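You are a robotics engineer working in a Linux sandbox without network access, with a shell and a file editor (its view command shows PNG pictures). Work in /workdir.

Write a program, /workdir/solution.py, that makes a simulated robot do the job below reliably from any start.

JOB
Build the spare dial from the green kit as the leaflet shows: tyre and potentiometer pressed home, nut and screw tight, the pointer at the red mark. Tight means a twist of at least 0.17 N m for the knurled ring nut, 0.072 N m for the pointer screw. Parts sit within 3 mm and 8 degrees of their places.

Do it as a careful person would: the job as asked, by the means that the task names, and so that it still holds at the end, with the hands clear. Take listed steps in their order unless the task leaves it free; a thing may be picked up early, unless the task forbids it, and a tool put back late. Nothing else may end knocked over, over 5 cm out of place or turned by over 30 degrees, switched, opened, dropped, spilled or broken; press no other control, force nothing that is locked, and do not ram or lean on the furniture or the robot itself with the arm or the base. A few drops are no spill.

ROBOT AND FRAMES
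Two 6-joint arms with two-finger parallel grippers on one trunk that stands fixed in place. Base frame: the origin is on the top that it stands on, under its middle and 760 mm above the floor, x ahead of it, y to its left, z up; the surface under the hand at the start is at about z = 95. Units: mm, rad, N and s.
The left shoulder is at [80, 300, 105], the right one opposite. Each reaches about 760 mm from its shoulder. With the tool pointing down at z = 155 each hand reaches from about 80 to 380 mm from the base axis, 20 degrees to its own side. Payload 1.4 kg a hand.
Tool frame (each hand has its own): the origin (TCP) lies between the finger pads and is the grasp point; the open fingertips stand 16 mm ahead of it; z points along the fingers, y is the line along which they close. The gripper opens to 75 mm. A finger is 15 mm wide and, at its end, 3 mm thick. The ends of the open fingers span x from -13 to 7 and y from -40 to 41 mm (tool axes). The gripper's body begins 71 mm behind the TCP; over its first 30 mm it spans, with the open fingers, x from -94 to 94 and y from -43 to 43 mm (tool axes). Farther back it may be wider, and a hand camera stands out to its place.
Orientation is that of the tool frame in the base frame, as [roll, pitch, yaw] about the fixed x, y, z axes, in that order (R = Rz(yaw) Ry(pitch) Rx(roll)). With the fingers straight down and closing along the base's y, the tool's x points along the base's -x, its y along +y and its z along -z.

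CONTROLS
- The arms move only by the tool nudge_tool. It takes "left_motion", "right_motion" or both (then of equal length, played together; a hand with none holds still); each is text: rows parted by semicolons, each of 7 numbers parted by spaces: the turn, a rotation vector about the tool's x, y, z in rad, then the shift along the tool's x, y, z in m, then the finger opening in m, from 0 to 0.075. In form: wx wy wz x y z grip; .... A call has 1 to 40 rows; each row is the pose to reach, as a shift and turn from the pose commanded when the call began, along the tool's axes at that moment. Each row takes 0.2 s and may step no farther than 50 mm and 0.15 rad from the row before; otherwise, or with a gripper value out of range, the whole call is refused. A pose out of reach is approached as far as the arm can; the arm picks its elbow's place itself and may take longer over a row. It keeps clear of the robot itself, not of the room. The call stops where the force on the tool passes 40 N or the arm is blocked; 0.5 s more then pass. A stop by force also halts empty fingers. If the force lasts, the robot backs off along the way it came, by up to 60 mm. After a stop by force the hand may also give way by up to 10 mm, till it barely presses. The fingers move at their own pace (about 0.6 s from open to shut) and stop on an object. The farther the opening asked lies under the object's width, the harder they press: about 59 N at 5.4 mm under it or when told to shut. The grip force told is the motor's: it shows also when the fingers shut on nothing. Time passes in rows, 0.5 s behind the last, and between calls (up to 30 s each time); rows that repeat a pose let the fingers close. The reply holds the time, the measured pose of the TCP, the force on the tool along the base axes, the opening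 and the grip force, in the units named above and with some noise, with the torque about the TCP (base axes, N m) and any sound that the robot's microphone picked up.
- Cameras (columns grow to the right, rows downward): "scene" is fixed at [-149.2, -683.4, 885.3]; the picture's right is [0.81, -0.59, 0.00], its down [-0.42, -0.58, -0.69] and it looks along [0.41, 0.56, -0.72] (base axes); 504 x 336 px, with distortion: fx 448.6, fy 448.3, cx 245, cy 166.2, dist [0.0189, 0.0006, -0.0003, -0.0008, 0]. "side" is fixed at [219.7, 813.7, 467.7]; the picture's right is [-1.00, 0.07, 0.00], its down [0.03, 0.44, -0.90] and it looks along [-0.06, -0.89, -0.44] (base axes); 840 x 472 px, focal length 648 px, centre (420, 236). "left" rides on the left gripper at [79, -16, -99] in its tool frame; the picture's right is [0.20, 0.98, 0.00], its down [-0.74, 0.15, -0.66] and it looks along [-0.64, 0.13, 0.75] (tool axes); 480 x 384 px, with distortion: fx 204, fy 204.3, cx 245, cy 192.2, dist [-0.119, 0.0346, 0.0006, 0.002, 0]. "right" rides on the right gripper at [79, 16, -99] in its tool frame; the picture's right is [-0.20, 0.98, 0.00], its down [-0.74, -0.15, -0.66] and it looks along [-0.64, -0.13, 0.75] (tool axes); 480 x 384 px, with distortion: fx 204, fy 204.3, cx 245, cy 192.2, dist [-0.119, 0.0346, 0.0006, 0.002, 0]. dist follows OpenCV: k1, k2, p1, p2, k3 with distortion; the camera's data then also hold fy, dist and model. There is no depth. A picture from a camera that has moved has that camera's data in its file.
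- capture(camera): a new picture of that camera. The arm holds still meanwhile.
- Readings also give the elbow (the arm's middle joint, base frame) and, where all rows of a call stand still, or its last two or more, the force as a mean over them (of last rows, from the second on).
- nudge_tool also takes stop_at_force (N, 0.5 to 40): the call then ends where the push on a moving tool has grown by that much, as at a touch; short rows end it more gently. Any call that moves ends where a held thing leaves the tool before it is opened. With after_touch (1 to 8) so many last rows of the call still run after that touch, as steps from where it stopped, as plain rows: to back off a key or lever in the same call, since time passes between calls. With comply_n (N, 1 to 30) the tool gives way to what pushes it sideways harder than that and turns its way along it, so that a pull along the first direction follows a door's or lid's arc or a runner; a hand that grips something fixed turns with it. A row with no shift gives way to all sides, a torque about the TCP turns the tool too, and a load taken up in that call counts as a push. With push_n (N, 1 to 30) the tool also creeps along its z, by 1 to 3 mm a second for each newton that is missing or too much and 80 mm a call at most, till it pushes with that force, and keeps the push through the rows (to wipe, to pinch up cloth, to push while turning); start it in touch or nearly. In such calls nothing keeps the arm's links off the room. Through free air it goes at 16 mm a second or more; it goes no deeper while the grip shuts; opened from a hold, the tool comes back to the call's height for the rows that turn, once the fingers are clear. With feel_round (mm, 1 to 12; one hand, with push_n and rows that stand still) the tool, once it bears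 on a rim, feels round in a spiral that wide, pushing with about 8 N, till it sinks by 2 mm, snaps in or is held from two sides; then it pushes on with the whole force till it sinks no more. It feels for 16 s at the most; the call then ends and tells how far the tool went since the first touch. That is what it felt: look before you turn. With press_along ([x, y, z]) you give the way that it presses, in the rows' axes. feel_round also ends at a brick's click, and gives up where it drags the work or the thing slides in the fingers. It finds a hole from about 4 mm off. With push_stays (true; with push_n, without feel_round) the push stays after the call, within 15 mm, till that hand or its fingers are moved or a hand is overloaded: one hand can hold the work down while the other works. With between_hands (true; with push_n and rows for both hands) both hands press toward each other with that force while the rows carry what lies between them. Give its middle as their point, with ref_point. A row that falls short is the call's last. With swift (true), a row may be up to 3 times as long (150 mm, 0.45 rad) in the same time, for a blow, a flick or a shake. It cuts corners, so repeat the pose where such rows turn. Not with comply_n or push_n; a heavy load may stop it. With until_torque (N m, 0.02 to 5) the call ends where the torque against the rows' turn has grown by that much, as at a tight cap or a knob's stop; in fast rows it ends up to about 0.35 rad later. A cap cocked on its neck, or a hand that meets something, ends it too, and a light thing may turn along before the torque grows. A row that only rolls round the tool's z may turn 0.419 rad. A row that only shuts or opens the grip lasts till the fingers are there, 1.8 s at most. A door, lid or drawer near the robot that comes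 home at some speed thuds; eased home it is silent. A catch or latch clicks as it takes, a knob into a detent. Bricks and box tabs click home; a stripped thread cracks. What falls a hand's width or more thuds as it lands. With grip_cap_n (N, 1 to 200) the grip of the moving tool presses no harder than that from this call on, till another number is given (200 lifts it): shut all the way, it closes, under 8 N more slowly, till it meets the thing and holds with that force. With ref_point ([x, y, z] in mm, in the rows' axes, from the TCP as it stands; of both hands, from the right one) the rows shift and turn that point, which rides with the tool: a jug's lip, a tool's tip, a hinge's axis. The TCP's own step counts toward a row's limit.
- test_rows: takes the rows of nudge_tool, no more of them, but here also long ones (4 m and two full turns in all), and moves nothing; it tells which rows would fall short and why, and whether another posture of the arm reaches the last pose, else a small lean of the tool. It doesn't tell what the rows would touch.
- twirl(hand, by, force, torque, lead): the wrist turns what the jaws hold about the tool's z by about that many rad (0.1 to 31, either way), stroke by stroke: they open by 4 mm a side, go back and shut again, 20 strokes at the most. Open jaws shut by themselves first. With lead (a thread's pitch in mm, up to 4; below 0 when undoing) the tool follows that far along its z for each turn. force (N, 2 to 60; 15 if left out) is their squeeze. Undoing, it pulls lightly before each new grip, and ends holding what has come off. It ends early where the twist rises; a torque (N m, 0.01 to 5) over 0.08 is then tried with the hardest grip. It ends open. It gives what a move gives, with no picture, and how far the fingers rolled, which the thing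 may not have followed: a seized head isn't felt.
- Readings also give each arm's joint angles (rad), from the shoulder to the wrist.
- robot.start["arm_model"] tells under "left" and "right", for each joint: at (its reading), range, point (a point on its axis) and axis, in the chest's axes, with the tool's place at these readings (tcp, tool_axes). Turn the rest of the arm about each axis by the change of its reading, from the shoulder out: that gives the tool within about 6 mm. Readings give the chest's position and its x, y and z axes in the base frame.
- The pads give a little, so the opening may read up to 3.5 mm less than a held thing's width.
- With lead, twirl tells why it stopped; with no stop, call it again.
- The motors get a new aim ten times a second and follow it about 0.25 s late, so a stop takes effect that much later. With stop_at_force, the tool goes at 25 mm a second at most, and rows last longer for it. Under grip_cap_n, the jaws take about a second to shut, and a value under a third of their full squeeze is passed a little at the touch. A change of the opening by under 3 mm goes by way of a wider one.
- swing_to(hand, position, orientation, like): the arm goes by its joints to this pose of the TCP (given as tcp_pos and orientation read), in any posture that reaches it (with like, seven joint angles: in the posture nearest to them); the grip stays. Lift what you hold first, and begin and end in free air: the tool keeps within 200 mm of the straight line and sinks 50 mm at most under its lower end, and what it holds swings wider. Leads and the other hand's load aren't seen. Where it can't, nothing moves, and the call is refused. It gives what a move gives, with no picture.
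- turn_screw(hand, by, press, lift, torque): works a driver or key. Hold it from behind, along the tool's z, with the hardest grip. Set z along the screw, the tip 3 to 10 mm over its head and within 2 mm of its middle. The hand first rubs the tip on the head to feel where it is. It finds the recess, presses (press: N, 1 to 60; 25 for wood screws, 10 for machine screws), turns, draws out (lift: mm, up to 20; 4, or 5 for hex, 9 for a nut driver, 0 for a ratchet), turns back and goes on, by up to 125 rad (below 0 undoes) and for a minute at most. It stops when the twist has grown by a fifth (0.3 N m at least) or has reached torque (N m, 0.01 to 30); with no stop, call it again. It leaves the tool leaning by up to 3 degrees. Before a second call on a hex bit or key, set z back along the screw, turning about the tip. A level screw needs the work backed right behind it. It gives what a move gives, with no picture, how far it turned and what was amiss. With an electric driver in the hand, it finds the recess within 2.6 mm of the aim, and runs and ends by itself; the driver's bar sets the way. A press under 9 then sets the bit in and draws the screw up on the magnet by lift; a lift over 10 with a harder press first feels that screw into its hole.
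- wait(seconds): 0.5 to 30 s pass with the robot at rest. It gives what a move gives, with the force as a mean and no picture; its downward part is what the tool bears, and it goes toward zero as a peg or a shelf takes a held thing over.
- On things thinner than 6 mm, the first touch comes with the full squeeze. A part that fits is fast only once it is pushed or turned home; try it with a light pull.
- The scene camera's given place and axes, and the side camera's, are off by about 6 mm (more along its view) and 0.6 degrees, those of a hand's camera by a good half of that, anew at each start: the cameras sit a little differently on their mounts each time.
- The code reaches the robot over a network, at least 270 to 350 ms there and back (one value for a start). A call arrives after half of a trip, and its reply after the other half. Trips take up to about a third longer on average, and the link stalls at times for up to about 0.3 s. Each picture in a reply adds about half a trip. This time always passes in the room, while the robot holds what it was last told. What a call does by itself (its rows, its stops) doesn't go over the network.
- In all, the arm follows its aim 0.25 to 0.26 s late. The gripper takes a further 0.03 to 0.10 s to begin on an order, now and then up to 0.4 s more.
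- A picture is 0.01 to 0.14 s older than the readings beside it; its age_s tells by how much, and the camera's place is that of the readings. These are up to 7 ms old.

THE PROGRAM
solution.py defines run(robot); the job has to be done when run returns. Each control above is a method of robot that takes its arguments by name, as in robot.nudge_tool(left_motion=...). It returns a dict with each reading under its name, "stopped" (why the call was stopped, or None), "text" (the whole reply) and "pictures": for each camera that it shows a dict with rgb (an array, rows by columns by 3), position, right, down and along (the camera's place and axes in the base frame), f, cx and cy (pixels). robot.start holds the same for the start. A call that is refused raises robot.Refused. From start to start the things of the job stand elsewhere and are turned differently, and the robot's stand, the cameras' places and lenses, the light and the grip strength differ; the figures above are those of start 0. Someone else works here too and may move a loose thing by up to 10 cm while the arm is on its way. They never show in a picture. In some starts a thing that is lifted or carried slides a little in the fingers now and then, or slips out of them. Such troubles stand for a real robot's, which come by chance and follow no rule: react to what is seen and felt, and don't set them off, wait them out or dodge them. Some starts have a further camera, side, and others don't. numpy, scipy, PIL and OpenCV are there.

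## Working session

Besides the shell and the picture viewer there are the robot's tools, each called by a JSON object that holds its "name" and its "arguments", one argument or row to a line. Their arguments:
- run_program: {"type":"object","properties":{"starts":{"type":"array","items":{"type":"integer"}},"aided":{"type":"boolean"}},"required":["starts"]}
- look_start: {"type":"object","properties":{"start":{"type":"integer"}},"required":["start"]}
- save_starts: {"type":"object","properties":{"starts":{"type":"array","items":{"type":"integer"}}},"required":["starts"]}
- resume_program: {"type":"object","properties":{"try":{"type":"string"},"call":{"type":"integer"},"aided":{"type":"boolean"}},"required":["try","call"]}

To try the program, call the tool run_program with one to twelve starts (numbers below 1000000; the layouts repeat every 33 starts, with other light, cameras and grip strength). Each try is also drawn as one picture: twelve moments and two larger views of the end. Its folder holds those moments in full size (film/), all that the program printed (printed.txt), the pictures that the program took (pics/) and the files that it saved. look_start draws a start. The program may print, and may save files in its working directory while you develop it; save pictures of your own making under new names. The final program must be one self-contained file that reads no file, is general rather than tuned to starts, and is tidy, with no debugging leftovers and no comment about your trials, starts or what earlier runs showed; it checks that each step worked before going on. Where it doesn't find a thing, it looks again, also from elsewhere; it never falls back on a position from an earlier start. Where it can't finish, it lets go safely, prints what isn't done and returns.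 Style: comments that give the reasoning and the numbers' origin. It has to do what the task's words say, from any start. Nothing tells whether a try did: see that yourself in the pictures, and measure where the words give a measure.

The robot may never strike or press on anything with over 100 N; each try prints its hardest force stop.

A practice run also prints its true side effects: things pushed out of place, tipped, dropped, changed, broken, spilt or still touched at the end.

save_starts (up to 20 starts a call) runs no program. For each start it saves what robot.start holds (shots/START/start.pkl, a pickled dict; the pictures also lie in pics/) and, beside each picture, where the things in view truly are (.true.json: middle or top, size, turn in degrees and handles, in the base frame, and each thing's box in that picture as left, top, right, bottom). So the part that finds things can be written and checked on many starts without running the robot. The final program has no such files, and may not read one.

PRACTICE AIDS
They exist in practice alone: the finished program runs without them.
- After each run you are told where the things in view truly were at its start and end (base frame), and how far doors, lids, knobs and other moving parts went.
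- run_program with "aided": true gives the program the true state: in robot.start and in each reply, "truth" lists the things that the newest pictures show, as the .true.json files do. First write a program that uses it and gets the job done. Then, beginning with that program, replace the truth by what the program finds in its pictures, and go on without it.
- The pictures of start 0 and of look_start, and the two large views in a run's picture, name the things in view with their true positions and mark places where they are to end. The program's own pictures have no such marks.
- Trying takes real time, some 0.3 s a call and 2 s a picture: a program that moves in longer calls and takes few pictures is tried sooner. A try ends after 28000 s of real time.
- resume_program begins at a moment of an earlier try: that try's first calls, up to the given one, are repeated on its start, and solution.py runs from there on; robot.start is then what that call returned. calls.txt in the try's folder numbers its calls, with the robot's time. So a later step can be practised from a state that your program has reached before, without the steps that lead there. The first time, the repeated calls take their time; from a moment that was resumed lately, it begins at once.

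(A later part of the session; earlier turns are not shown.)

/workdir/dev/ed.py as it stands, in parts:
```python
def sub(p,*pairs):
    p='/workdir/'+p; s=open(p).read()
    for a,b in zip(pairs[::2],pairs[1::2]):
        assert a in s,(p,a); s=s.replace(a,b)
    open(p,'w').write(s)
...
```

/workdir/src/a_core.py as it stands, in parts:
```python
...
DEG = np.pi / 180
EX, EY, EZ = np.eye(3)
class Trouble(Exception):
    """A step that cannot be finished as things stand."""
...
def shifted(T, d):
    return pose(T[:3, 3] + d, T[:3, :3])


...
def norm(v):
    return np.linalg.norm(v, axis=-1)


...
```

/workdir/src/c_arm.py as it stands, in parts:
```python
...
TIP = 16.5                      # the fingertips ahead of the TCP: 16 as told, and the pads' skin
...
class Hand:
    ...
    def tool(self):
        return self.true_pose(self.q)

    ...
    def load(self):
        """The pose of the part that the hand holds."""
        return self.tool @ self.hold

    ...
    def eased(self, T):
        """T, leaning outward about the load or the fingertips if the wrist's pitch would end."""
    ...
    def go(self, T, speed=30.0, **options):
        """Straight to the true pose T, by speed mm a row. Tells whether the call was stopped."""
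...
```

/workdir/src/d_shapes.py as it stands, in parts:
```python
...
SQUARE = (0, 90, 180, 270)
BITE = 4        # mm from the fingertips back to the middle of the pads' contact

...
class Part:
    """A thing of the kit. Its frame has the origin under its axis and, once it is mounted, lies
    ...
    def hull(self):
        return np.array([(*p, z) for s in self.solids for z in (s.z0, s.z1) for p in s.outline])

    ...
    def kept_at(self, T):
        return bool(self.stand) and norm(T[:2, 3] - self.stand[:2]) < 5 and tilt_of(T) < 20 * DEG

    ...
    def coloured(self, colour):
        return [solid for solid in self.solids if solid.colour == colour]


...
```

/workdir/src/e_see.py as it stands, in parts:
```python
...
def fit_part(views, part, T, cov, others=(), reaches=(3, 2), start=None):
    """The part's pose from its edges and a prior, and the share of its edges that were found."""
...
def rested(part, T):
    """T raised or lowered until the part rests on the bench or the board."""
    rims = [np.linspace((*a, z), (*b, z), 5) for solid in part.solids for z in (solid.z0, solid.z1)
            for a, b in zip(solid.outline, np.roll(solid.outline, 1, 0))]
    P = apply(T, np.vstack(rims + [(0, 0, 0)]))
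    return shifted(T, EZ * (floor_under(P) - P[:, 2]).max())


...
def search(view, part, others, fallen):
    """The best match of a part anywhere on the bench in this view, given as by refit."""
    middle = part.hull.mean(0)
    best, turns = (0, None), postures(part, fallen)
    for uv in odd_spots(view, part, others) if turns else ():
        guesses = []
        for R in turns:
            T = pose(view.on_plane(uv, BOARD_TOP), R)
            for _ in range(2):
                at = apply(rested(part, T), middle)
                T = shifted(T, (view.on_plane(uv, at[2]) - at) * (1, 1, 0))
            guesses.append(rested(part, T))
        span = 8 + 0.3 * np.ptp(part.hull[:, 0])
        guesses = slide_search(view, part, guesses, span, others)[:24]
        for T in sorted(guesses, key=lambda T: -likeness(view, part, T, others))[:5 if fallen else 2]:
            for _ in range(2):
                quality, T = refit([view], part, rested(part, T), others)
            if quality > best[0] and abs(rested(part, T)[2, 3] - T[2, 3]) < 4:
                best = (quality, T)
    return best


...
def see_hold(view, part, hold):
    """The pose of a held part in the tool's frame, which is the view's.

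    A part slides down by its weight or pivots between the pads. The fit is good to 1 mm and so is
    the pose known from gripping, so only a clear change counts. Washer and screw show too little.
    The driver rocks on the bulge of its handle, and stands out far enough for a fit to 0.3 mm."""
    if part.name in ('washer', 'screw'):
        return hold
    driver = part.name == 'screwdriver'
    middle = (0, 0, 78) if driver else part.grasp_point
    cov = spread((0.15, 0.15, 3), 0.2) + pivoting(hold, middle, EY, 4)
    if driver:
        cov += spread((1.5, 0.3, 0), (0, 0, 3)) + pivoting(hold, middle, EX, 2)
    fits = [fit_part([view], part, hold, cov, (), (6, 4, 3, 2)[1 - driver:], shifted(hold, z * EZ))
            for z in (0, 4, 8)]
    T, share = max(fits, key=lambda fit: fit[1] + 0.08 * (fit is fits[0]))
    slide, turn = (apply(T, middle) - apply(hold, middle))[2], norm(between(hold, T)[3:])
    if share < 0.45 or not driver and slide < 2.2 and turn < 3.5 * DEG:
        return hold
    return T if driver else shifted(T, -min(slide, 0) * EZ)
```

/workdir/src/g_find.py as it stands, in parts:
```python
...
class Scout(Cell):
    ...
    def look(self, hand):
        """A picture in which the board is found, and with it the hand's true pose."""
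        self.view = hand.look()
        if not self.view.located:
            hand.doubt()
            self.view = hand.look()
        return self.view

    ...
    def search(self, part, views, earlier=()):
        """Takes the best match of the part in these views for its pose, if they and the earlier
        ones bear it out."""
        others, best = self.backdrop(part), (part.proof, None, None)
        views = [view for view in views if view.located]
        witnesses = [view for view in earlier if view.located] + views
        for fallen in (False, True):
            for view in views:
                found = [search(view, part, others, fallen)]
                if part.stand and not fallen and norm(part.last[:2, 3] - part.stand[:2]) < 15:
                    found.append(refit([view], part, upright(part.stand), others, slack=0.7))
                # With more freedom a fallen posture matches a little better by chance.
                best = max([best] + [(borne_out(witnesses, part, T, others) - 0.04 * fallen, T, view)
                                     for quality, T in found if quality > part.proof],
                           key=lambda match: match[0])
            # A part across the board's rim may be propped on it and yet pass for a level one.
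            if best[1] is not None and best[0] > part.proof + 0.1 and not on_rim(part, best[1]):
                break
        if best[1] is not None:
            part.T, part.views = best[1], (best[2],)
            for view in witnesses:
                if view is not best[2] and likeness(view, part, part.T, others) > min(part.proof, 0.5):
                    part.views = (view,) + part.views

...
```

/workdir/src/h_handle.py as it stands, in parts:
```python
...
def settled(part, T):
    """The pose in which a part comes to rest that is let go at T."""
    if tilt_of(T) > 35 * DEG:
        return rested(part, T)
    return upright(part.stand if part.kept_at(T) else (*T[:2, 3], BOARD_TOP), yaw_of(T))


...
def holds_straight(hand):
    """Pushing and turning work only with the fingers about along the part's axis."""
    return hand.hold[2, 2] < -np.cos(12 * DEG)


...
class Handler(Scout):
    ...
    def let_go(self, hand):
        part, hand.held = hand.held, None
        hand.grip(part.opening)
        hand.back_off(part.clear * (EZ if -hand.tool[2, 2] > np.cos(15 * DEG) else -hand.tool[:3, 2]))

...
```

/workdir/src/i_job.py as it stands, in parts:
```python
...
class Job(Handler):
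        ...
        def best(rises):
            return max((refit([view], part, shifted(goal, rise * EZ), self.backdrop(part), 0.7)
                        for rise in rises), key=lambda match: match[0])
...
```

```bash
cd /workdir; cat src/h_handle.py
```

```text
# ---------------------------------------------------------------------------- taking and placing

FAIR = 0.04     # the least rating of a grasp that is taken without a second try at it


def straight_grasps(part):
    """Tool poses in the part's frame that have the fingers along its axis."""
    return [pointing_down((0, 0, part.tips + TIP), heading * DEG)
            for heading in part.flats or range(0, 360, 15)]


def gripped(part, tool):
    """The part's pose in the tool's frame once the pads have squared and centred it."""
    hold = inv(tool) @ part.T
    heading = np.arctan2(-hold[1, 0], hold[1, 1])       # of the pads, about the part's axis
    if part.flats:
        heading = min(np.array(part.flats) * DEG, key=lambda flat: abs(wrap(flat - heading)))
    normal = hold[:3, :3] @ level(heading + np.pi / 2)
    axis = np.cross(normal, EY)
    R = rot(axis * np.arctan2(norm(axis), normal[1]) / (norm(axis) + 1e-9)) @ hold[:3, :3]
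    return pose(apply(hold, part.grasp_point) * (1, 0, 1) - R @ part.grasp_point, R)


def off_the_floor(part, T):
    """The tool pose T, drawn back until the open fingers just clear bench and board."""
    tips = np.array([(x, y * (part.opening / 2 + d), TIP) for x in (-7.5, 7.5) for y in (-1, 1)
                     for d in (-part.opening / 4, 3)])
    P = apply(T, tips)
    return T @ pose((0, 0, min(0, (P[:, 2] - floor_under(P)).min() / -T[2, 2])))


def any_grasps(part):
    """Tool poses that hold the part somehow, each with marks up to 1, the best first.

    Leaning by more than 36 degrees, the gripper's body or its camera would meet the bench."""
    lying = 45 * DEG < tilt_of(part.T) < 135 * DEG
    point = apply(part.T, (0, 0, part.waist) if lying and part.waist else part.grasp_point)
    bite = np.clip(part.width / 3, BITE, 9) if lying else BITE
    sides = level(np.array(part.flats or range(0, 180, 5)) * DEG) @ part.T[:3, :3].T
    x, y, _ = sides[np.abs(sides[:, 2]).argmin()]       # the pads meet this side squarely
    found = []
    for heading, pitch, roll, aside in product(np.arctan2(y, x) + np.arange(0, 360, 15) * DEG,
                                               (0, 12, -12, 24, -24, 36, -36), (0, 15, -15),
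                                               (-4, 0, 4) if part.name == 'screw' else (0,)):
        T = pointing_down(point, heading, pitch * DEG) @ pose(R=rot(EX * roll * DEG))
        T = T @ pose((aside, 0, bite - TIP))
        raised = off_the_floor(part, T)
        # Shutting turns the part by this much; rolling on its side costs it nothing.
        turn = turn_of(part.T[:3, :3].T @ (T @ gripped(part, T))[:3, :3])
        askew = norm(turn * (1, 1, part.T[2, 2])) / DEG
        left = bite - norm(raised[:3, 3] - T[:3, 3])
        if askew < 20 and left > (1.5 if lying else -1):
            found.append(((1 - askew / 25) * (1 - abs(pitch) / 120 - abs(roll) / 50), raised))
    return sorted(found, key=lambda grasp: -grasp[0])


def tipped(hold, degrees):
    """The turn of an upright part by so much that takes the hand that holds it toward upright."""
    axis = np.cross(hold[2, :3], -EZ)
    return pose(R=rot(axis / (norm(axis) + 1e-9) * degrees * DEG))


def settled(part, T):
    """The pose in which a part comes to rest that is let go at T."""
    if tilt_of(T) > 35 * DEG:
        return rested(part, T)
    return upright(part.stand if part.kept_at(T) else (*T[:2, 3], BOARD_TOP), yaw_of(T))


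def good_enough(options):
    """The first of these (marks, pose) with marks over a half, or else the best."""
    best = (0, None)
    for option in options:
        best = max(best, option, key=lambda option: option[0])
        if best[0] > 0.5:
            break
    return best


def holds_straight(hand):
    """Pushing and turning work only with the fingers about along the part's axis."""
    return hand.hold[2, 2] < -np.cos(12 * DEG)


def turns_of(part, T):
    """The poses at T that will do: one for a keyed part, any turn for the others."""
    return [T @ upright(0, yaw * DEG) for yaw in ([0] if part.keyed else range(0, 360, 15))]


class Handler(Scout):
    """Takes parts, turns them in its grip by way of the board, and puts them down."""

    def __init__(self, robot, kit):
        super().__init__(robot, kit)
        self.failed = []        # the grasps (hand, tool pose) tried since something was last taken

    def rate_pick(self, hand, part, T):
        again = sum(other is hand and norm(between(T, tried) / (15, 15, 15, 0.4, 0.4, 0.4)) < 1
                    for other, tried in self.failed)
        return self.rate(hand, T, -part.clear * T[:3, 2], part.opening) * 0.2 ** again

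    def rate_put(self, hand, part, hold, goal):
        T = goal @ inv(hold)
        if norm(goal[:2, 3]) < 5:
            if part.name == 'screwdriver':      # only the nearer arm stays upright over the screw
                return float(hand is self.nearer_first(np.zeros(2))[0])
            return self.rate(hand, T, (part.entry + 10 - goal[2, 3]) * EZ, part.opening, (part, self.dial))
        # The camera should look down on the board, and to find a hole it has to.
        sunk = part.sunk * part.kept_at(goal)
        sight = np.clip(-2 * (T @ hand.lens)[2, 2], 0.3 * (sunk == 0), 1) ** 2
        T = shifted(T, 0.4 * sunk * EZ)         # the last of the way into a holder it may slide
        return sight and sight * (0.6 - 0.4 * T[2, 2]) * self.rate(hand, T, (0.6 * sunk + 15) * EZ,
                                                                   part.opening, (part,))

    def home_of(self, part):
        """Where on the dial the part is to be brought."""
        return self.dial.T @ upright((0, 0, part.home))

    def direct_grasp(self, part):
        """The best (marks, hand, tool pose) that takes the part to the dial in one go."""
        best = (0, None, None)
        for hand in self.hands:
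            grasps = straight_grasps(part)
            tools = [off_the_floor(part, part.T @ G) for G in grasps]
            picks = [self.rate_pick(hand, part, T) for T in tools]
            if max(picks) == 0:
                continue
            puts = [self.rate_put(hand, part, inv(G), self.home_of(part)) for G in grasps]
            for T, pick, put in zip(tools, picks, puts):
                # The camera sees most of the board when it looks along it, toward the middle.
                sight = np.cos(heading_of(T) - np.arctan2(-T[1, 3], 150 - T[0, 3]))
                marks = pick * (put if part.keyed else max(puts)) * (0.85 + 0.15 * sight)
                if marks > best[0]:
                    best = (marks, hand, T)
        return best

    def free_spots(self, part, hand):
        """Places on the board with room for the part and the fingers, the handiest first."""
        spots = np.array([(x, y, BOARD_TOP) for x in range(-45, 86, 20) for y in range(-210, 211, 20)])
        radius = max(norm(part.hull[:, :2]).max(), 0.35 * part.hull[:, 2].max())
        spots = spots[self.clearance(spots + 8 * EZ, [part]) > radius + 16]
        spots = spots[box(*BOARD, 0, 0).sideways(spots[:, :2]) < -radius - 3]
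        # The arm is most at ease some 300 mm from its shoulder, and the way should be short.
        effort = np.abs(norm((spots - hand.shoulder)[:, :2]) - 300) + 0.3 * norm(spots)
        return spots[np.argsort(effort)][::3][:6]

    def upright_places(self, part, hand, hold):
        """Poses (marks, pose) in which the hand can let the part go so that it ends upright.

        Screw and driver stand only where the kit keeps them. The others are squat, and tip onto
        their base from up to 25 degrees, which spares the hand as much of its lean."""
        if part.name in ('screw', 'screwdriver'):
            goals = [(1, upright(part.stand, yaw * DEG)) for yaw in range(0, 360, 15)]
        else:
            lean = np.arccos(-hold[2, 2]) / DEG
            tilt = 0 if lean < 30 else min(lean - 30, 25)
            goals = [(1 - tilt / 50, rested(part, upright(spot, yaw * DEG) @ tipped(hold, tilt)))
                     for spot in self.free_spots(part, hand) for yaw in range(0, 360, 15)]
        for worth, goal in goals:
            marks = worth * self.rate_put(hand, part, hold, goal)
            if marks > 0:
                yield marks, goal

    def lying_places(self, part, hand, hold):
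        """Likewise for a part that cannot be stood up at once: it is laid on its side with its base
        away from the shoulder, since that way the hand can lean the most when it takes it again."""
        tilt = max(85, np.arccos(-hold[2, 2]) / DEG - 33)       # from over 125 it would fall on its top
        for spot, yaw in product(self.free_spots(part, hand), range(0, 360 * (tilt < 125), 15)):
            R = rot(EZ * yaw * DEG) @ tipped(hold, tilt)[:3, :3]
            goal = rested(part, pose(spot - R @ part.hull.mean(0), R))
            outward = -R[:, 2] @ level(hand.bearing(spot))
            if outward > 0.3 and self.clearance(apply(goal, part.hull), [part]).min() > 10:
                marks = outward * self.rate_put(hand, part, hold, goal)
                if marks > 0:
                    yield marks, goal

    def plan(self, part):
        """The hand and the tool pose with which to take the part."""
        best = self.direct_grasp(part) if stands(part.T) else (0, None, None)
        if best[0] >= FAIR:
            return best[1:]
        options = [(marks * self.rate_pick(hand, part, T), hand, T)
                   for marks, T in any_grasps(part) for hand in self.hands]
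        options = sorted((o for o in options if o[0] > 0), key=lambda option: -option[0])[:60]
        for places in (self.upright_places, self.lying_places):
            for pick, hand, T in options:
                if pick > 4 * best[0]:      # what goes by way of the board is worth half as much
                    put = good_enough(places(part, hand, gripped(part, T)))[0]
                    best = max(best, (pick * put / 2, hand, T), key=lambda option: option[0])
            if best[0] > 0:
                return best[1:]
        raise Trouble(f'no hand can take the {part.name} where it lies')

    def hover(self, part):
        """Brings a hand over the part and sees it there. Returns the hand and its grasp on it."""
        for _ in range(6):
            for other in self.parts:
                if other.T is None or other is part and part.views:
                    self.find(other)
            hand, T = self.plan(part)
            before, grasp = part.T, inv(part.T) @ T
            self.failed.append((hand, T))
            self.acquaint(hand)
            self.make_way(hand)
            self.travel(hand, T @ pose((0, 0, -part.clear)), part.opening)
            view = self.look(hand)
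            for other in self.parts:        # someone may have moved any of them meanwhile
                if other is not part and not other.stand:
                    self.confirm(other, view)
            if not self.confirm(part, view):
                part.lose()
            elif self.orient(part):
                change = between(before, part.T)
                if norm(change[:3]) < 6 and norm(change[3:]) < 10 * DEG:
                    return hand, grasp
            self.failed.pop()
        raise Trouble(f'the {part.name} is never found where it was seen')

    def take(self, part):
        """Picks the part up and returns the hand that holds it."""
        hand, grasp = self.hover(part)
        tool = lambda back: off_the_floor(part, part.T @ grasp) @ pose((0, 0, -back))
        hand.go(tool(16))
        self.confirm(part, self.look(hand))
        if part.T is None:
            raise Trouble(f'the {part.name} is gone from under the hand')
        hand.settle(tool(14), 1.2)
        if hand.go(tool(1), speed=4, stop_at_force=8) and norm(between(hand.tool, tool(0))[:3]) > 4:
            raise Trouble(f'the fingers have met something on the way to the {part.name}')
        self.look(hand)
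        hand.settle(tool(0))
        if part.bare and not part.kept_at(part.T):      # so low that the tips must be on the ground
            hand.go(tool(-6), speed=2, stop_at_force=3)
        hand.grip(0)
        # Across the corners a square is up to 1.41 times as wide.
        if not 0.8 * part.width < hand.width < part.width * (1.5 if part.flats else 1.1) + 1.5:
            hand.grip(part.opening)
            raise Trouble(f'the fingers have missed the {part.name}')
        hand.held, hand.hold = part, gripped(part, hand.tool)
        if part.name == 'screwdriver' and holds_straight(hand) and hand.width > part.width + 2:
            hand.hold = hand.hold @ upright(0, 90 * DEG)    # its wider sides, which look much the same
        part.first = part.T if part.first is None else part.first
        part.T, part.views, part.last, self.failed = None, (), None, []
        # Back the way it came: far enough to clear the posts and the driver's holder.
        hand.back_off(-hand.tool[:3, 2] * max(28, part.sunk + 12))
        self.look(hand)
        return hand

    def best_goal(self, hand, T):
        """The best (marks, pose) for the held part among those at T that will do."""
        def marks(goal):
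            turn = abs(wrap(heading_of(goal @ inv(hand.hold)) - hand.bearing(T[:3, 3])))
            return self.rate_put(hand, hand.held, hand.hold, goal) * (1 - 0.1 * turn)
        return max(((marks(goal), goal) for goal in turns_of(hand.held, T)), key=lambda g: g[0])

    def holder(self, part):
        return next((hand for hand in self.hands if hand.held is part), None)

    def bring(self, part):
        """Gets the part into a hand that can take it to the dial. Returns the hand and the goal."""
        hand = self.holder(part)
        for _ in range(4):
            hand = hand or self.take(part)
            marks, goal = self.best_goal(hand, self.home_of(part))
            if marks > 0 and holds_straight(hand):
                return hand, goal
            self.stand_up(hand)
            hand = None
        raise Trouble(f'the {part.name} cannot be held the right way')

    def stand_up(self, hand):
        """Puts the held part down upright, where and so turned that it is easily taken to the dial."""
        part = hand.held

        def onward(put, goal):
            part.T = settled(part, goal)
            marks, part.T = self.direct_grasp(part)[0], None
            return put * max(marks, 1e-3), goal

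        places = sorted(self.upright_places(part, hand, hand.hold), key=lambda place: -round(place[0], 1))
        goal = good_enough(onward(*place) for place in places[:40])[1]
        goal = good_enough(self.lying_places(part, hand, hand.hold))[1] if goal is None else goal
        if goal is None:
            raise Trouble(f'there is no place to put the {part.name} down')
        self.put_down(hand, goal)

    def put_down(self, hand, goal):
        part = hand.held
        at = lambda z: shifted(goal, (z - goal[2, 3]) * EZ)
        sunk = part.sunk * part.kept_at(goal)
        self.align(hand, at, goal[2, 3] + sunk + 6)
        self.feed(hand, at, goal[2, 3], 0.55 * sunk or 7)
        part.T = settled(part, hand.load)
        self.let_go(hand)
        self.confirm(part, self.look(hand))

    def align(self, hand, at, height):
        """Carries the held part to the pose at(height), which pictures on the way may correct."""
        self.make_way(hand)
        self.travel(hand, at(height + 6) @ inv(hand.hold))
        for within in (1.0, 0.5):
            self.aim_load(hand, at, height, within)

    def aim_load(self, hand, at, height, within):
        self.see_dial(self.look(hand))
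        hand.settle(at(height) @ inv(hand.hold), within, point=hand.hold[:3, 3])

    def lower(self, hand, T, force):
        """The load toward the pose T at 10 mm a second, until it bears with this force."""
        hand.go(T @ inv(hand.hold), speed=2, stop_at_force=force)

    def feed(self, hand, at, bottom, within):
        """Lowers the held part along at(z) until it bears within so many mm of the height bottom.

        The parts have 0.5 mm of play and the arm lands to 1 mm, so one often bears on a rim. Then it
        feels round there and aims anew by turns; the force grows, in case friction stopped it."""
        for attempt in range(8):
            self.lower(hand, at(bottom - 14), 4 + attempt / 2)
            height = hand.load[2, 3]
            # What keeps bearing a little high has rather slid in the fingers.
            if height < bottom + within or attempt > 2 and height < min(bottom + 7, hand.held.entry - 2):
                return
            if attempt % 2 == 0:
                hand.circle()
            else:
                hand.go(at(height + 5) @ inv(hand.hold), speed=3)
                self.aim_load(hand, at, height + 3, 0.4)
        hand.back_off(max(hand.held.entry + 8 - height, 15) * EZ)
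        raise Trouble(f'the {hand.held.name} does not go down into its place')

    def let_go(self, hand):
        part, hand.held = hand.held, None
        hand.grip(part.opening)
        hand.back_off(part.clear * (EZ if -hand.tool[2, 2] > np.cos(15 * DEG) else -hand.tool[:3, 2]))

    def see_dial(self, view):
        """The foot has 1 mm of play in its nest, and each push may shift it."""
        if view.located and norm(view.tool[:2, 3]) < 40:
            T, share = fit_part([view], self.dial, np.eye(4), spread((1, 1, 0.01), (0.01, 0.01, 1)),
                                [BACKDROP], start=self.dial.T)
            if share > 0.4:
                self.dial.T = T
```

```bash
cd /workdir; cat src/i_job.py; cat dev/e9.py; cat dev/rec.py
```

```text
# ---------------------------------------------------------------------------- the job

NUT_SEAT = 54       # the nut's underside once it is down on the washer
SWING = 1.7         # rad either way of a stroke; the wrist's roll ends at 2.06


class Job(Handler):
    """The leaflet's steps."""

    def mount(self, part):
        """Takes the part, puts it in its place on the dial and sees that it sits there."""
        hand, goal = self.bring(part)
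        turn = yaw_of(inv(self.dial.T) @ goal)
        at = lambda z: self.dial.T @ upright((0, 0, z), turn)
        self.align(hand, at, part.entry + 3)
        hand.heard = ''
        # The washer tilts between the pads and binds on the bush, but slides on once it is let go.
        self.feed(hand, at, part.home, {'washer': 9.5, 'screw': 4}.get(part.name, 3))
        if part.press:
            for force in (part.press, 1.6 * part.press):
                hand.go(at(part.home - 55) @ inv(hand.hold), speed=5, stop_at_force=force)
                if 'snap' in hand.heard:
                    break
            else:
                raise Trouble(f'the {part.name} does not snap home')
        self.let_go(hand)
        self.check_seat(hand, part, at(part.home))
        self.parts.remove(part)
        self.dial.solids += [solid.raised(part.home) for solid in part.solids]

    def heights_seen(self, view, part, goal):
        """The best matches, as refit gives them, of the part at the pose goal and well above it."""
        def best(rises):
            return max((refit([view], part, shifted(goal, rise * EZ), self.backdrop(part), 0.7)
                        for rise in rises), key=lambda match: match[0])
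        return best((-1.5, 0, 1.5)), best(np.arange(6, part.entry - part.home + 6, 2.5))

    def check_seat(self, hand, part, goal):
        """Sees that the part sits at the pose goal; in doubt from two more sides.

        In its place a part matches by 0.65 to 0.9, and 6 mm off by 0.35 to 0.6."""
        above, views, matches = hand.tool, [], []
        for turn in (0, 50, -50):
            other = pointing_down(above[:3, 3], hand.bearing(above[:3, 3]) + turn * DEG)
            view = self.look_from(hand, other) if turn else self.look(hand)
            if view is not None and view.located:
                views.append(view)
                matches.append(self.heights_seen(view, part, goal))
                (home, _), (high, _) = matches[-1]
                if home > max(0.52, high - 0.03):
                    return
        home, high = np.mean([[quality for quality, _ in pair] for pair in matches] or [(1, 0)], 0)
        part.last = goal
        if high > max(0.52, home + 0.1):
            part.T = max((pair[1] for pair in matches), key=lambda match: match[0])[1]
            raise Trouble(f'the {part.name} sits too high')
        if home < 0.4:
            raise Trouble(f'the {part.name} is not in its place')

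    def sweep(self, hand, middle, end, step, opening, **options):
        """Sets the fingers to opening and turns the tool about the dial's axis to middle + end."""
        begin = wrap(heading_of(hand.tool) - middle)
        turns = np.linspace(begin, end, int(abs(end - begin) / step) + 2)[1:]
        qs = [hand.reading_for(self.on_nut(middle + turn)) for turn in turns]
        if any(q is None for q in qs):
            raise Trouble(f'the {hand.side} hand cannot turn the nut')
        aims = [hand.aim] * 3 + [hand.chain.forward(q)[0] for q in qs + qs[-1:]]
        return hand.send(aims, [opening] * len(aims), swift=step > 0.1, **options)

    def on_nut(self, heading):
        """With the tips 3 mm over the washer, the pads meet the nut all the way down its thread."""
        return pointing_down((*self.dial.T[:2, 3], NUT_SEAT + 3 + TIP), heading)

    def tighten_nut(self, nut):
        """Runs the nut down with a light grip, stroke by stroke, then tightens it with the full one."""
        def ease(hand):
            return min(self.rate(hand, self.on_nut(hand.bearing(np.zeros(2)) + turn), 30 * EZ,
                                 nut.opening, [self.dial]) for turn in (-SWING, 0, SWING))
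        hand = max(self.nearer_first(np.zeros(2)), key=ease)
        middle = hand.bearing(np.zeros(2))
        self.make_way(hand)
        self.travel(hand, shifted(self.on_nut(middle), 30 * EZ), nut.opening)
        self.see_dial(self.look(hand))
        hand.settle(shifted(self.on_nut(middle), 22 * EZ), 1.2)
        if hand.go(self.on_nut(middle), speed=5, stop_at_force=8):
            raise Trouble('the fingers have met something on the way to the nut')
        for stroke in range(26):        # the thread takes about 13 strokes
            self.sweep(hand, middle, SWING, 0.35, 34)
            hand.trim()                 # the arm sinks as it turns, and must not brush the scale
            self.see_dial(self.look(hand))
            seated = self.sweep(hand, middle, -SWING, 0.25, nut.width - 1.2, until_torque=0.12)
            if seated:
                self.sweep(hand, middle, 1.0, 0.35, 34)
                hand.settle(self.on_nut(middle + 1.0))
                hand.grip(0)
                if self.sweep(hand, middle, 0, 0.04, 0, until_torque=0.32):
                    break
        else:
            raise Trouble('the nut does not get tight')
        hand.grip(nut.opening)
        hand.back_off(35 * EZ)
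        self.dial.solids.pop()
        seated = self.heights_seen(self.look(hand), nut, self.dial.T @ upright((0, 0, NUT_SEAT)))
        self.dial.solids.append(nut.solids[0].raised(NUT_SEAT))
        if seated[0][0] < seated[1][0] - 0.1:
            raise Trouble('the nut has jammed above the washer')

    def on_screw(self, hand, height, turn):
        """The tool pose that has the bit's tip on the screw's axis; turn counts from mid range."""
        T = pointing_down(0, hand.bearing(np.zeros(2)) + turn)
        return shifted(T, apply(self.dial.T, (0, 0, height)) - apply(T, hand.hold[:3, 3]))

    def turn_bit(self, hand, height, end, step=0.35, **options):
        """Takes the bit to this height and turns it to end. Tells whether the call was stopped."""
        begin = self.bit_turn(hand)
        turns = np.linspace(begin, end, int(abs(end - begin) / step) + 2)
        qs = [hand.reading_for(hand.eased(self.on_screw(hand, height, turn))) for turn in turns]
        if any(q is None for q in qs):
            raise Trouble(f'the {hand.side} hand cannot turn the screw')
        aims = [hand.chain.forward(q)[0] for q in qs]
        way = between(hand.aim, aims[0])
        aims = [moved(hand.aim, way * k) for k in (1 / 3, 2 / 3, 1)] + aims
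        if options:     # the arm's friction turns round on the way down, and would pass for a twist
            hand.send(aims[:3])
            aims = aims[3:]
        return hand.send(aims, swift=step > 0.14, **options)

    def bit_turn(self, hand):
        return wrap(heading_of(hand.tool) - hand.bearing(np.zeros(2)))

    def tighten_screw(self, driver):
        """Half a turn a stroke, each aimed anew from a picture, until the twist holds twice over.

        An aim 16 mm under the recess presses with 9 N. Once the head is down, the twist grows by
        0.004 N m a degree; 0.15 N m is twice what is asked and half of what the thread bears."""
        hand = self.bring(driver)[0]
        self.make_way(hand)
        self.travel(hand, self.on_screw(hand, driver.entry + 10, SWING))
        recess = driver.entry - 2
        for stroke in range(24):        # the thread takes about 13 strokes
            for within in (1.0, 0.6)[stroke > 0:]:
                self.see_dial(self.look(hand))
                hand.settle(self.on_screw(hand, recess + 6, SWING), within, point=hand.hold[:3, 3])
            tight = (self.turn_bit(hand, recess - 16, -SWING, 0.12, until_torque=0.13)
                     and self.turn_bit(hand, recess - 16, max(self.bit_turn(hand) - 0.6, -SWING - 0.2),
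                                       0.03, until_torque=0.15)
                     and hand.load[2, 3] < driver.home + 2.5)
            recess = max(hand.load[2, 3], driver.home - 1)
            self.turn_bit(hand, recess + 9, 0 if tight else SWING)
            hand.trim()
            if tight:
                return
        raise Trouble('the screw does not get tight')

    def put_back(self, driver):
        """Stands the driver in its holder: as it stood, unless it has had to be picked off the bench."""
        for _ in range(4):
            if driver.T is not None and driver.kept_at(driver.T):
                return
            hand = self.holder(driver)
            if hand is None:
                self.find(driver)
                if not driver.kept_at(driver.T):
                    self.stand_up(self.take(driver))
                continue
            goal = upright(driver.stand, yaw_of(driver.first))
            if holds_straight(hand) and self.rate_put(hand, driver, hand.hold, goal) > 0:
                self.put_down(hand, goal)
            else:
                self.stand_up(hand)
        raise Trouble('the screwdriver does not stay in its holder')

    def recover(self, part):
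        """Draws the hands up out of whatever they are at; a loose part is to be looked for anew."""
        self.view = None
        if part in self.parts and part.T is not None and not part.kept_at(part.T) and norm(part.T[:2, 3]) > 5:
            part.lose()
        for hand in self.hands:
            if hand.tool[2, 3] < 125:
                hand.back_off(-20 * hand.tool[:3, 2])

    def persist(self, step, part, tries=6):
        """Tries a step until it works."""
        for tries_left in reversed(range(tries)):
            try:
                return step(part)
            except Trouble as trouble:
                print(f'{trouble}; {tries_left} tries left')
                if not tries_left:
                    raise
            try:
                self.recover(part)
            except Trouble as trouble:
                print(trouble)

    def steps(self):
        tyre, potentiometer, scale, washer, nut, pointer, screw, driver = self.parts
        return [('press the tyre home', self.mount, tyre),
                ('press the potentiometer home', self.mount, potentiometer),
                ('put the scale on', self.mount, scale), ('put the washer on', self.mount, washer),
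                ('put the nut on', self.mount, nut), ('tighten the nut', self.tighten_nut, nut),
                ('put the pointer on', self.mount, pointer), ('put the screw in', self.mount, screw),
                ('tighten the screw', self.tighten_screw, driver),
                ('put the screwdriver back', self.put_back, driver)]
import sys, glob, os
STEP, KY, ID, NL, LIMIT, T0, LINE = [0], [50], {}, [0], 1900, [0], []
VERB = open('verbose.txt', 'w')
def say(*a): print(*a, file=VERB, flush=True)
def note(*a): say(*a); LINE.append(' '.join(map(str, a)).strip())
def brief(r): return (r.get('heard') or '') + ' ' + (extra(r)[:50] if r['stopped'] or 'out of reach' in r['text'] else '')
def instrument(robot):
    look0, send0 = Hand.look, Hand.send
    N = lambda: len(robot.log) - 1
    def look(h):
        hold = h.hold if h.held else None
        v = look0(h)
        robot.mark(tag=sys._getframe(2).f_code.co_name+' '+str(STEP[0]), T=v.T, tool=v.tool, side=h.side, width=h.width, seat=h.camera_seat(), hold=h.hold if h.held else None, held=h.held and h.held.name, located=v.located)
        if not v.located:
            NL[0] += 1
            (note if NL[0] < 4 else say)(f'[NL{N()}]')
        if h.reply['time'] > T0[0] + LIMIT: raise SystemError('time limit')
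        if hold is not None and norm(between(hold, h.hold)[:3]) > .7: (say if h.held.name == 'screwdriver' else note)(f'[hold{N()}', (between(hold, h.hold)*[1,1,1,57,57,57]).round().astype(int), ']')
        return v
    def send(h, aims, openings=None, **o):
        try: return send0(h, aims, openings, **o)
        finally:
            r = h.reply; fn = sys._getframe(2).f_code.co_name
            robot.mark(fn=fn, tool=h.tool, side=h.side)
            if r['stopped'] and 'stop_at_force' not in o and 'until_torque' not in o or r.get('heard') or 'out of reach' in r['text']:
                (say if fn == 'mount' and 'snap' in (r.get('heard') or '') else note)('[%d %s %s]' % (N(), fn, brief(r)))
    Hand.look, Hand.send = look, send
    def wrap_(cls, name, after):
        f = getattr(cls, name)
        def g(*a, **k):
            r = f(*a, **k); after(r, *a, **k); return r
        setattr(cls, name, g)
    def tr(name):
        t = robot.truth.get(TN.get(name, 'green stubby screwdriver'))
        return '' if not t else f"true {np.array(t['centre'])-[265,KY[0],0]} {wrap((t['yaw']+90)*DEG)/DEG:.0f} t{t['tilt']} z{t['foot_top_z'][0]}"
    def took(h, j, p):
        say(f'  take{N()} {h.side[0]} hd{heading_of(h.tool)/DEG:.0f} tilt{np.arccos(-h.tool[2,2])/DEG:.0f} w{h.width} hold', apply(h.hold, (0,0,p.tips)))
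        LINE.append(h.side[0] + (f'/{np.arccos(-h.tool[2,2])/DEG:.0f}' if h.tool[2,2] > -.99 else ''))
    wrap_(Handler, 'take', took)
    def lowered(r, j, h, T, f):
        say(f'  lower{N()} hd{heading_of(h.tool)/DEG:.0f}', (h.load[:3,3]-np.r_[T[:2,3],0]).round(1), 'S' if h.reply['stopped'] else '-'); LINE.append('v')
    wrap_(Handler, 'lower', lowered)
    wrap_(Handler, 'stand_up', lambda r, j, h: note('stood'))
    wrap_(Scout, 'find', lambda r, j, p: p.views and ID.get(p.name) is not p.views[0] and (ID.update({p.name: p.views[0]}), say(f'  found{N()} {p.name[:7]}', p.T[:3,3], f'{yaw_of(p.T)/DEG:.0f} t{tilt_of(p.T)/DEG:.0f}', tr(p.name))))
    def seat(r, j, v, p, goal):
        say('  seat', r[0][0], r[1][0], r[1][1][2,3], tr(p.name)); LINE.append(f'{r[0][0]*100:.0f}:{r[1][0]*100:.0f}')
    wrap_(Job, 'heights_seen', seat)
    def swept(r, j, h, mid, end, step, op, **k):
        if k: say(f'  sweep{N()} {r} {step} w{h.width}', tr('nut')); LINE.append('S' if r else '-')
    wrap_(Job, 'sweep', swept)
    def bit(r, j, h, z, *a, **k):
        if k:
            t = robot.truth.get('pointer screw', {}); LINE.append('S' if r else '-')
            say(f"  bit{N()} {k['until_torque']} {'S' if r else '-'} turn{j.bit_turn(h):.2f}", (h.load[:3,3]-j.dial.T[:3,3]).round(1), f'tilt{np.arccos(-h.tool[2,2])/DEG:.0f} F{h.reply[h.side+"_force"][2]}', h.hold[:3,3].round(1), t.get('yaw'), t.get('foot_top_z'))
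    wrap_(Job, 'turn_bit', bit)
    return tr
def key(r): return str([np.round(r[k], 1).tolist() for k in ('time', 'left_tcp_pos', 'right_tcp_pos')])
class REC0: start = None
def flush():
    sys.stdout.write(' '.join(LINE).replace('- -', '--').replace('- -', '--').replace('v v', 'vv').replace('v v', 'vv') + '\n'); LINE.clear()
def save_cp(robot, job, steps, i, name):
    _P(open(f'cp_{name}.pkl', 'wb')).dump(((job, steps, KY[0], i), REC.truth))
    open(f'cp_{name}.txt', 'w').write(key(next(e['r'] for e in robot.log[::-1] if 'left_tcp_pos' in e['r'])))
    return max(i for i, e in enumerate(robot.log) if 'left_tcp_pos' in e['r'])
def main(robot):
    global print
    print0 = print
    print = lambda *a, **k: print0(*a, **k) if k else note('<', *a, f'@{len(robot.log)-1}>')
    T0[0] = robot.start['time']
    if T0[0] > 1: REC0.start = pickle.load(open('/workdir/shots/0/start.pkl', 'rb'))
    tr = instrument(robot)
    if T0[0] > 1:
        for f in sorted(glob.glob('/workdir/runs/*/cp_*.txt'))[::-1]:
            if np.abs(np.hstack(eval(open(f).read())) - np.hstack(eval(key(robot.start)))).max() < 2.5: break
        else: raise SystemError('no checkpoint')
        job, steps, KY[0], *first = restore(f[:-3]+'pkl'); first = first[0] if first else int(f[-5])
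        fresh = {p.name: p for p in kit_parts()}
        for i, (name, step, part) in enumerate(steps):
            for k in ('solids','tips','width','opening','entry','home','press','flats','keyed','stand','proof','sunk','waist','bare'):
                setattr(part, k, getattr(fresh[part.name], k))
        parts = job.parts; job.parts = list(dict.fromkeys(p for _, _, p in steps)); steps = job.steps(); job.parts = parts
        for o, f in [(job, Job(REC0, np.eye(4)))] + list(zip(job.hands, Job(REC0, np.eye(4)).hands)):
            if not hasattr(o, 'sightings'): o.sightings = 5
            for k, v in f.__dict__.items(): o.__dict__.setdefault(k, v)
    else:
        st = robot.start
        kit = find_board([View(st['pictures'][c]) for c in ('scene','side') if c in st['pictures']])
        KY[0] = 50*round(kit[1,3]/50)
        job = Job(robot, kit); job.survey(); steps = job.steps(); first = 0
        for p in job.parts:
            if not p.stand and p.T is None: note('not in survey', p.name)
    rec0, count = Job.recover, [0]
    def recover(j, p):
        count[0] += 1
        note(f'(cp@{save_cp(robot, job, steps, i, "t%d" % count[0])})'); rec0(j, p)
    Job.recover = recover
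    try:
        if 'prepare' in globals(): first = prepare(robot, job, steps, first)
        for i, (name, step, part) in enumerate(steps):
            if i < first: continue
            STEP[0] = name
            note(f"|{i}@{save_cp(robot, job, steps, i, i)}"); say(name, max(h.reply['time'] for h in job.hands))
            job.persist(step, part, tries=4)
            if i == globals().get('LAST'): return
        for h in job.hands: job.park(h)
        note('DONE')
    finally:
        flush()


def prepare(robot, job, steps, first):
    global LAST
    rng = np.random.default_rng(int(time.time()))
    send1, ARM = Hand.send, [1]
    def send(h, aims, openings=None, **o):
        if ARM[0] and h.held and sys._getframe(1).f_code.co_name == 'travel':
            ARM[0] = 0; k = int(rng.integers(0, max(1, len(aims) - 1))); note(f'drop {k}/{len(aims)}')
            aims = (list(aims) + [aims[-1]] * 5)[:k + 3]
            aims += [aims[-1]] * 3
            openings = [h.opening] * k + [h.width + 9] * 3 + [0] * 3
        return send1(h, aims, openings, **o)
    Hand.send = send
    if first == 8:
        def tighten_screw(j, p):
            hand = j.bring(p)[0]; j.make_way(hand); j.travel(hand, j.on_screw(hand, p.entry + 10, SWING))
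        Job.tighten_screw = tighten_screw; steps[:] = [(n, getattr(job, s.__name__), p) for n, s, p in steps]
    else: LAST = first
    return first


# ---- development only: records every call
import pickle, time, traceback
np.set_printoptions(precision=2, suppress=True, linewidth=170)
class Recorder:
    def __init__(s, robot):
        s.robot, s.start, s.Refused, s.log = robot, robot.start, robot.Refused, [dict(name='start', r=robot.start)]
        s.truth = {}; s.see(robot.start)
    def see(s, r):
        t = r.get('truth')
        if t:
            for x in (t['things'] if isinstance(t, dict) else t): s.truth[x['name']] = x
    def __getattr__(s, name):
        def call(**kw):
            r = getattr(s.robot, name)(**kw)
            s.log.append(dict(name=name, kw=kw, r=r)); s.see(r)
            return r
        return call
    def mark(s, **kw): s.log[-1].update(kw)
    def save(s): pickle.dump(s.log, open('log.pkl', 'wb'))
def run(robot):
    global REC
    REC = Recorder(robot); t0 = time.time()
    try: main(REC)
    except Exception: traceback.print_exc(file=__import__('sys').stdout)
    finally:
        REC.save(); print('real', round(time.time()-t0), 'cpu', round(time.process_time()))
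TN={'tyre':'small tyre','potentiometer':'spare potentiometer','nut':'knurled ring nut','pointer':'spare pointer knob','scale':'scale disc','washer':'dial washer','screw':'pointer screw'}
def true_place(t,name,ky):
    c=np.array(t['centre'])-[265,ky,0]; T=upright((c[0],c[1],t['foot_top_z'][0]),(t['yaw']+90)*DEG)
    return T@pose({'pointer':(0,-12.5,0),'potentiometer':(-3,0,0)}.get(name,(0,0,0)))
def extra(r):
    return ' / '.join(l for l in r['text'].split('\n') if not l.startswith(('left','right','chest','time','stops so')))
class _P(pickle.Pickler):
    def persistent_id(s, o): return 'robot' if isinstance(o, Recorder) else o.__name__ if isinstance(o, type) and o.__name__ in globals() and o.__module__ == __name__ else None
class _U(pickle.Unpickler):
    def persistent_load(s, k): return REC if k == 'robot' else globals()[k]
def checkpoint(name, obj):
    _P(open(f'cp_{name}.pkl', 'wb')).dump((obj, REC.truth)); print(f'[{name} at call {len(REC.log)-1}]')
def restore(path):
    obj, REC.truth = _U(open(path, 'rb')).load(); return obj
```

```bash
cd /workdir/dev; cat td.py; cat cp.py; cat tr.py; cat lg.py; ls ../runs | tail -40
```

```text
exec(open('/workdir/dev/cp.py').read())
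import time
from multiprocessing import Pool
p={q.name:q for q in kit_parts()}['screwdriver']
j,P,_,_=cp('022_start37','t1'); others=j.backdrop(P['screwdriver'])
cases=[]
for run,a,b in (('022_start37',16,31),('024_start37',16,34),('024_start37',51,66),('024_start37',102,117),('024_start37',133,144),('025_start37',15,34),('025_start37',55,70),('025_start37',76,79)):
    for v in views(run,a,b):
        t=v.truth.get('green stubby screwdriver')
        if v.located and not v.held and t: cases.append((run,v,np.array(t['centre'])-[265,50,0]))
def one(k):
    run,v,c=cases[k]; t0=time.time(); q,T=search(v,p,others,True)
    out=f"{run[:3]}:{v.i} d{norm(v.T[:3,3]-c):.0f} "
    if T is None: return out+'-'
    e=norm(apply(T,(0,0,48))-c)
    F=T@pose((0,0,141),rot(EX*np.pi))@upright(0,-23.4*DEG); qf=refit([v],p,rested(p,F),others)[0]
    return out+f"{'OK ' if e<9 else 'BAD'} e{e:.0f} q{q:.2f} flip{qf:.2f} t{tilt_of(T)/DEG:.0f} sight{Outline(v,p,T,others).in_sight:.1f} {time.time()-t0:.0f}s"
with Pool(2) as pool: R=pool.map(one,range(len(cases)))
for i in range(0,len(R),2): print(' | '.join(r.ljust(58) for r in R[i:i+2]))
import os,sys,types
os.makedirs('/tmp/simcwd',exist_ok=True); os.chdir('/tmp/simcwd'); sys.path.insert(0,'/workdir')
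import solution as S, pickle
from solution import *
class _U2(pickle.Unpickler):
    def persistent_load(s,k): return None if k=='robot' else getattr(S,k)
def cp(run,name):
    (job,steps,ky,*i),truth=_U2(open(f'/workdir/runs/{run}/cp_{name}.pkl','rb')).load()
    return job,{p.name:p for _,_,p in steps},truth,ky
def why(j,hand,T,way,opening,but=()):
    q=hand.reading_for(T)
    if q is None:
        q=hand.chain.inverse(inv(hand.base)@T,hand.chain.guess(inv(hand.base)@T))
        return 'noIK' if q is None else 'lim%d'%np.minimum(q-hand.chain.limits[:,0],hand.chain.limits[:,1]-q).argmin()
    off=hand.reading_for(hand.eased(shifted(T,way)),q)
    if off is None: return 'noOff'
    return str(j.room(hand,[q,(q+off)/2,off],opening,but,True).min(0).round(0))+' lee%.2f'%hand.chain.leeway(q)
import cv2
def crop(v,part,Ts,others=(),R=40,k=4):
    c=np.clip(v.project(apply(Ts[0],part.hull.mean(0))),R,v.size-R).astype(int)
    im=cv2.resize((255*(v.rgb[c[1]-R:c[1]+R,c[0]-R:c[0]+R]/255.)**.7).astype(np.uint8),None,fx=k,fy=k,interpolation=cv2.INTER_CUBIC)
    for T,col in zip(Ts,((255,0,0),(0,0,255),(255,0,255))):
        o=Outline(v,part,T,others)
        if len(o.P):
            for p in (o.pixels(T)[0]-c+R+.5)*k: cv2.circle(im,tuple(map(int,p)),1,col,-1)
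    return im
def sheet(ims,n=4,name='a'):
    ims=ims+[ims[0]*0]*(-len(ims)%n); cv2.imwrite(f'/workdir/v/{name}.png',np.vstack([np.hstack(ims[i:i+n]) for i in range(0,len(ims),n)])[...,::-1])
def views(run,a=0,b=9999):
    L=pickle.load(open(f'/workdir/runs/{run}/log.pkl','rb')); out=[]
    for i,e in enumerate(L):
        if e['name']=='capture' and 'T' in e and a<=i<=b:
            v=View(list(e['r']['pictures'].values())[0]); v.__dict__.update({k:e[k] for k in e if k not in('r','kw','name')}); v.i=i
            t=e['r'].get('truth'); v.truth={x['name']:x for x in ((t['things'] if isinstance(t,dict) else t) if t else [])}
            h=Hand.__new__(Hand); h.camera_seat=lambda:v.seat; h.seatings=1; h.width=v.width; h.hide_gripper(v); out.append(v)
    return out
import pickle,sys,numpy as np
def track(run,name,a=0,b=9999):
    L=pickle.load(open(f'/workdir/runs/{run}/log.pkl','rb')); last=None; out=[]
    for i,e in enumerate(L[:b+1]):
        t=e['r'].get('truth')
        if not t or i<a: continue
        for x in (t['things'] if isinstance(t,dict) else t):
            if name in x['name']:
                k=(tuple(x['centre']),x['yaw'],x.get('tilt'),x['foot_top_z'][0])
                if k!=last: out.append(f"{i}:{','.join('%.0f'%c for c in k[0])} y{k[1]:.0f} t{k[2]}")
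                last=k
    print(' | '.join(out))
if __name__=='__main__': track(sys.argv[1],sys.argv[2],*map(int,sys.argv[3:]))
exec(open('fixed.py').read())
def lg(run,a,b,rows=False):
    L=pickle.load(open(f'/workdir/runs/{run}/log.pkl','rb'))
    for i in range(a,min(b+1,len(L))):
        e=L[i]; r=e['r']
        if e['name']=='capture': print(i,'look',e.get('tag'),e.get('located'),e['tool'][:3,3] if 'tool' in e else ''); continue
        kw=dict(e['kw']); side=e.get('side') or kw.get('hand') or 'left'; m=kw.pop(side+'_motion','').split(';'); kw.pop('press_along',0)
        last=np.array(m[-1].split(),float) if m[0] else np.zeros(7)
        print(i,e['name'][:6],e.get('fn'),side[0],len(m),'rows to',np.r_[last[:3]*57,last[3:]*1000].round(1),kw or '','| tool',e['tool'][:3,3].round(1) if 'tool' in e else '','w',r[side+'_width'],'F',r[side+'_force'],'Mz',r[side+'_moment'][2],f"t{r['time']}",extra(r)[:int(os.environ.get('W',110))])
    return L
if __name__=='__main__': lg(sys.argv[1],int(sys.argv[2]),int(sys.argv[3]))
006_start10
006_start5
007_start14
007_start16
007_start3
007_start31
008_start14
009_start14
010_start0
010_start14
010_start27
010_start8
011_start0
011_start14
011_start2
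011_start5
012_start14
013_start14
014_start14
015_start14
016_start14
017_start14
018_start14
019_start34
019_start35
019_start36
019_start37
019_start40
019_start41
019_start56
019_start60
020_start100
020_start103
020_start105
020_start112
021_start37
022_start37
023_start37
024_start37
025_start37
```

```bash
cd /workdir/dev; cat > /tmp/p1.py <<'EOF'
exec(open('/workdir/dev/ed.py').read())
sub('src/e_see.py',
'''    middle = part.hull.mean(0)
    best, turns''','''    middle = Part('', part.coloured('dark') if part.name == 'screwdriver' else part.solids).hull
    middle = np.median(middle, 0) if part.name == 'screwdriver' else middle.mean(0)
    best, turns''',
'''            if quality > best[0] and abs(rested(part, T)[2, 3] - T[2, 3]) < 4:''',
'''            if quality > best[0] and -4 < T[2, 3] - rested(part, T)[2, 3] < 7:     # the nest is 5 high''')
sub('src/e_see.py','''    middle = Part('', part.coloured('dark') if part.name == 'screwdriver' else part.solids).hull
    middle = np.median(middle, 0) if part.name == 'screwdriver' else middle.mean(0)
''','''    middle = (0, 0, HANDLE) if part.name == 'screwdriver' else part.hull.mean(0)    # what stands out
''',
'''    middle = (0, 0, 78) if driver''','''    middle = (0, 0, HANDLE + 6) if driver''',
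'''    T, share = max(fits, key=lambda fit: fit[1] + 0.08 * (fit is fits[0]))
''','''    if driver and max(share for _, share in fits) < 0.5:        # its handle is long enough to slide far
        fits += [fit_part([view], part, start, cov, (), (6, 4, 3, 2))
                 for start in (shifted(hold, z * EZ) for z in range(12, 50, 4))]
    T, share = max(fits, key=lambda fit: fit[1] + 0.08 * (fit is fits[0]))
''')
sub('src/d_shapes.py','''BITE = 4 ''','''HANDLE = 72     # mm from the driver's tip to the middle of its dark grip
BITE = 4 ''')
sub('src/g_find.py','''                if part.stand and not fallen and norm(part.last[:2, 3] - part.stand[:2]) < 15:
''','''                # The screw's post looks much the same when it is empty.
                if part.stand and not fallen and (part.name != 'screw' or part.kept_at(part.last)):
''')
sub('src/h_handle.py','''    """Pushing and turning work only with the fingers about along the part's axis."""
    return hand.hold[2, 2] < -np.cos(12 * DEG)
''','''    """Pushing and turning work only with the fingers about along the part's axis, and well on it."""
    return hand.hold[2, 2] < -np.cos(12 * DEG) and hand.hold[2, 3] < hand.held.tips + TIP + 16
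''',
'''        hand.go(tool(16))
''','''        hand.go(hand.eased(tool(16)))
''',
'''        self.look(hand)
        return hand
''','''        self.look(hand)
        if part.kept_at(hand.load) and hand.load[2, 3] < part.stand[2] + part.sunk + 2:
            part.T = settled(part, hand.load)
            self.let_go(hand)
            raise Trouble(f'the {part.name} has slid back into its holder')
        return hand
''')
sub('src/i_job.py','''            tight = (self.turn_bit''','''            if not holds_straight(hand):
                raise Trouble('the screwdriver has slid in the fingers')
            tight = (self.turn_bit''')
EOF
python3 /tmp/p1.py; ./mk.sh e8.py; time python3 td.py
```

```text
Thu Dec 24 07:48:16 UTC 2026
022:17 d169 BAD e90 q0.37 flip0.06 t82 sight1.0 16s        | 022:19 d224 OK  e4 q0.68 flip0.30 t84 sight0.8 15s        
022:21 d187 OK  e2 q0.75 flip0.25 t83 sight1.0 15s         | 022:23 d149 OK  e2 q0.56 flip0.24 t85 sight1.0 15s        
022:27 d140 OK  e3 q0.60 flip0.20 t83 sight1.0 18s         | 024:17 d238 OK  e3 q0.70 flip0.34 t83 sight1.0 16s        
024:20 d186 OK  e5 q0.54 flip0.34 t73 sight1.0 15s         | 024:30 d137 BAD e10 q0.39 flip0.27 t98 sight1.0 16s       
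024:52 d191 OK  e3 q0.78 flip0.27 t84 sight1.0 15s         | 024:55 d191 OK  e2 q0.59 flip0.25 t83 sight1.0 15s        
024:57 d149 BAD e174 q0.35 flip0.00 t44 sight0.8 16s       | 024:61 d140 BAD e28 q0.43 flip0.13 t43 sight0.9 19s       
024:103 d202 OK  e5 q0.72 flip0.37 t84 sight1.0 15s        | 024:106 d188 BAD e27 q0.36 flip0.24 t85 sight0.5 15s      
024:108 d188 OK  e4 q0.71 flip0.38 t81 sight1.0 15s        | 024:110 d153 OK  e5 q0.71 flip0.27 t79 sight1.0 16s       
024:114 d141 BAD e197 q0.35 flip0.18 t83 sight0.8 16s      | 024:134 d190 OK  e5 q0.75 flip0.37 t83 sight1.0 16s       
024:136 d193 OK  e4 q0.79 flip0.26 t84 sight1.0 16s        | 024:138 d151 OK  e5 q0.77 flip0.24 t83 sight1.0 15s       
024:141 d140 BAD e141 q0.33 flip0.05 t80 sight0.8 15s      | 025:16 d168 BAD e31 q0.45 flip0.28 t59 sight1.0 13s       
025:20 d237 BAD e11 q0.45 flip0.42 t93 sight1.0 13s        | 025:22 d159 BAD e33 q0.43 flip0.32 t72 sight0.4 14s       
025:24 d113 BAD e61 q0.42 flip0.23 t87 sight0.4 15s        | 025:30 d99 BAD e24 q0.58 flip0.18 t72 sight0.5 16s        
025:55 d129 BAD e94 q0.26 flip0.14 t48 sight0.9 13s        | 025:57 d128 BAD e68 q0.36 flip0.21 t47 sight0.9 13s       
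025:59 d210 OK  e5 q0.75 flip0.41 t83 sight0.7 14s         | 025:61 d188 OK  e5 q0.69 flip0.30 t83 sight1.0 14s        
025:63 d148 OK  e6 q0.69 flip0.29 t83 sight1.0 14s         | 025:66 d137 OK  e7 q0.73 flip0.34 t83 sight1.0 15s        
025:77 d208 OK  e7 q0.54 flip0.32 t72 sight0.9 14s         | 025:79 d193 BAD e65 q0.36 flip0.00 t103 sight0.7 14s      
real	4m43.456s
user	8m24.298s
sys	0m1.348s
```

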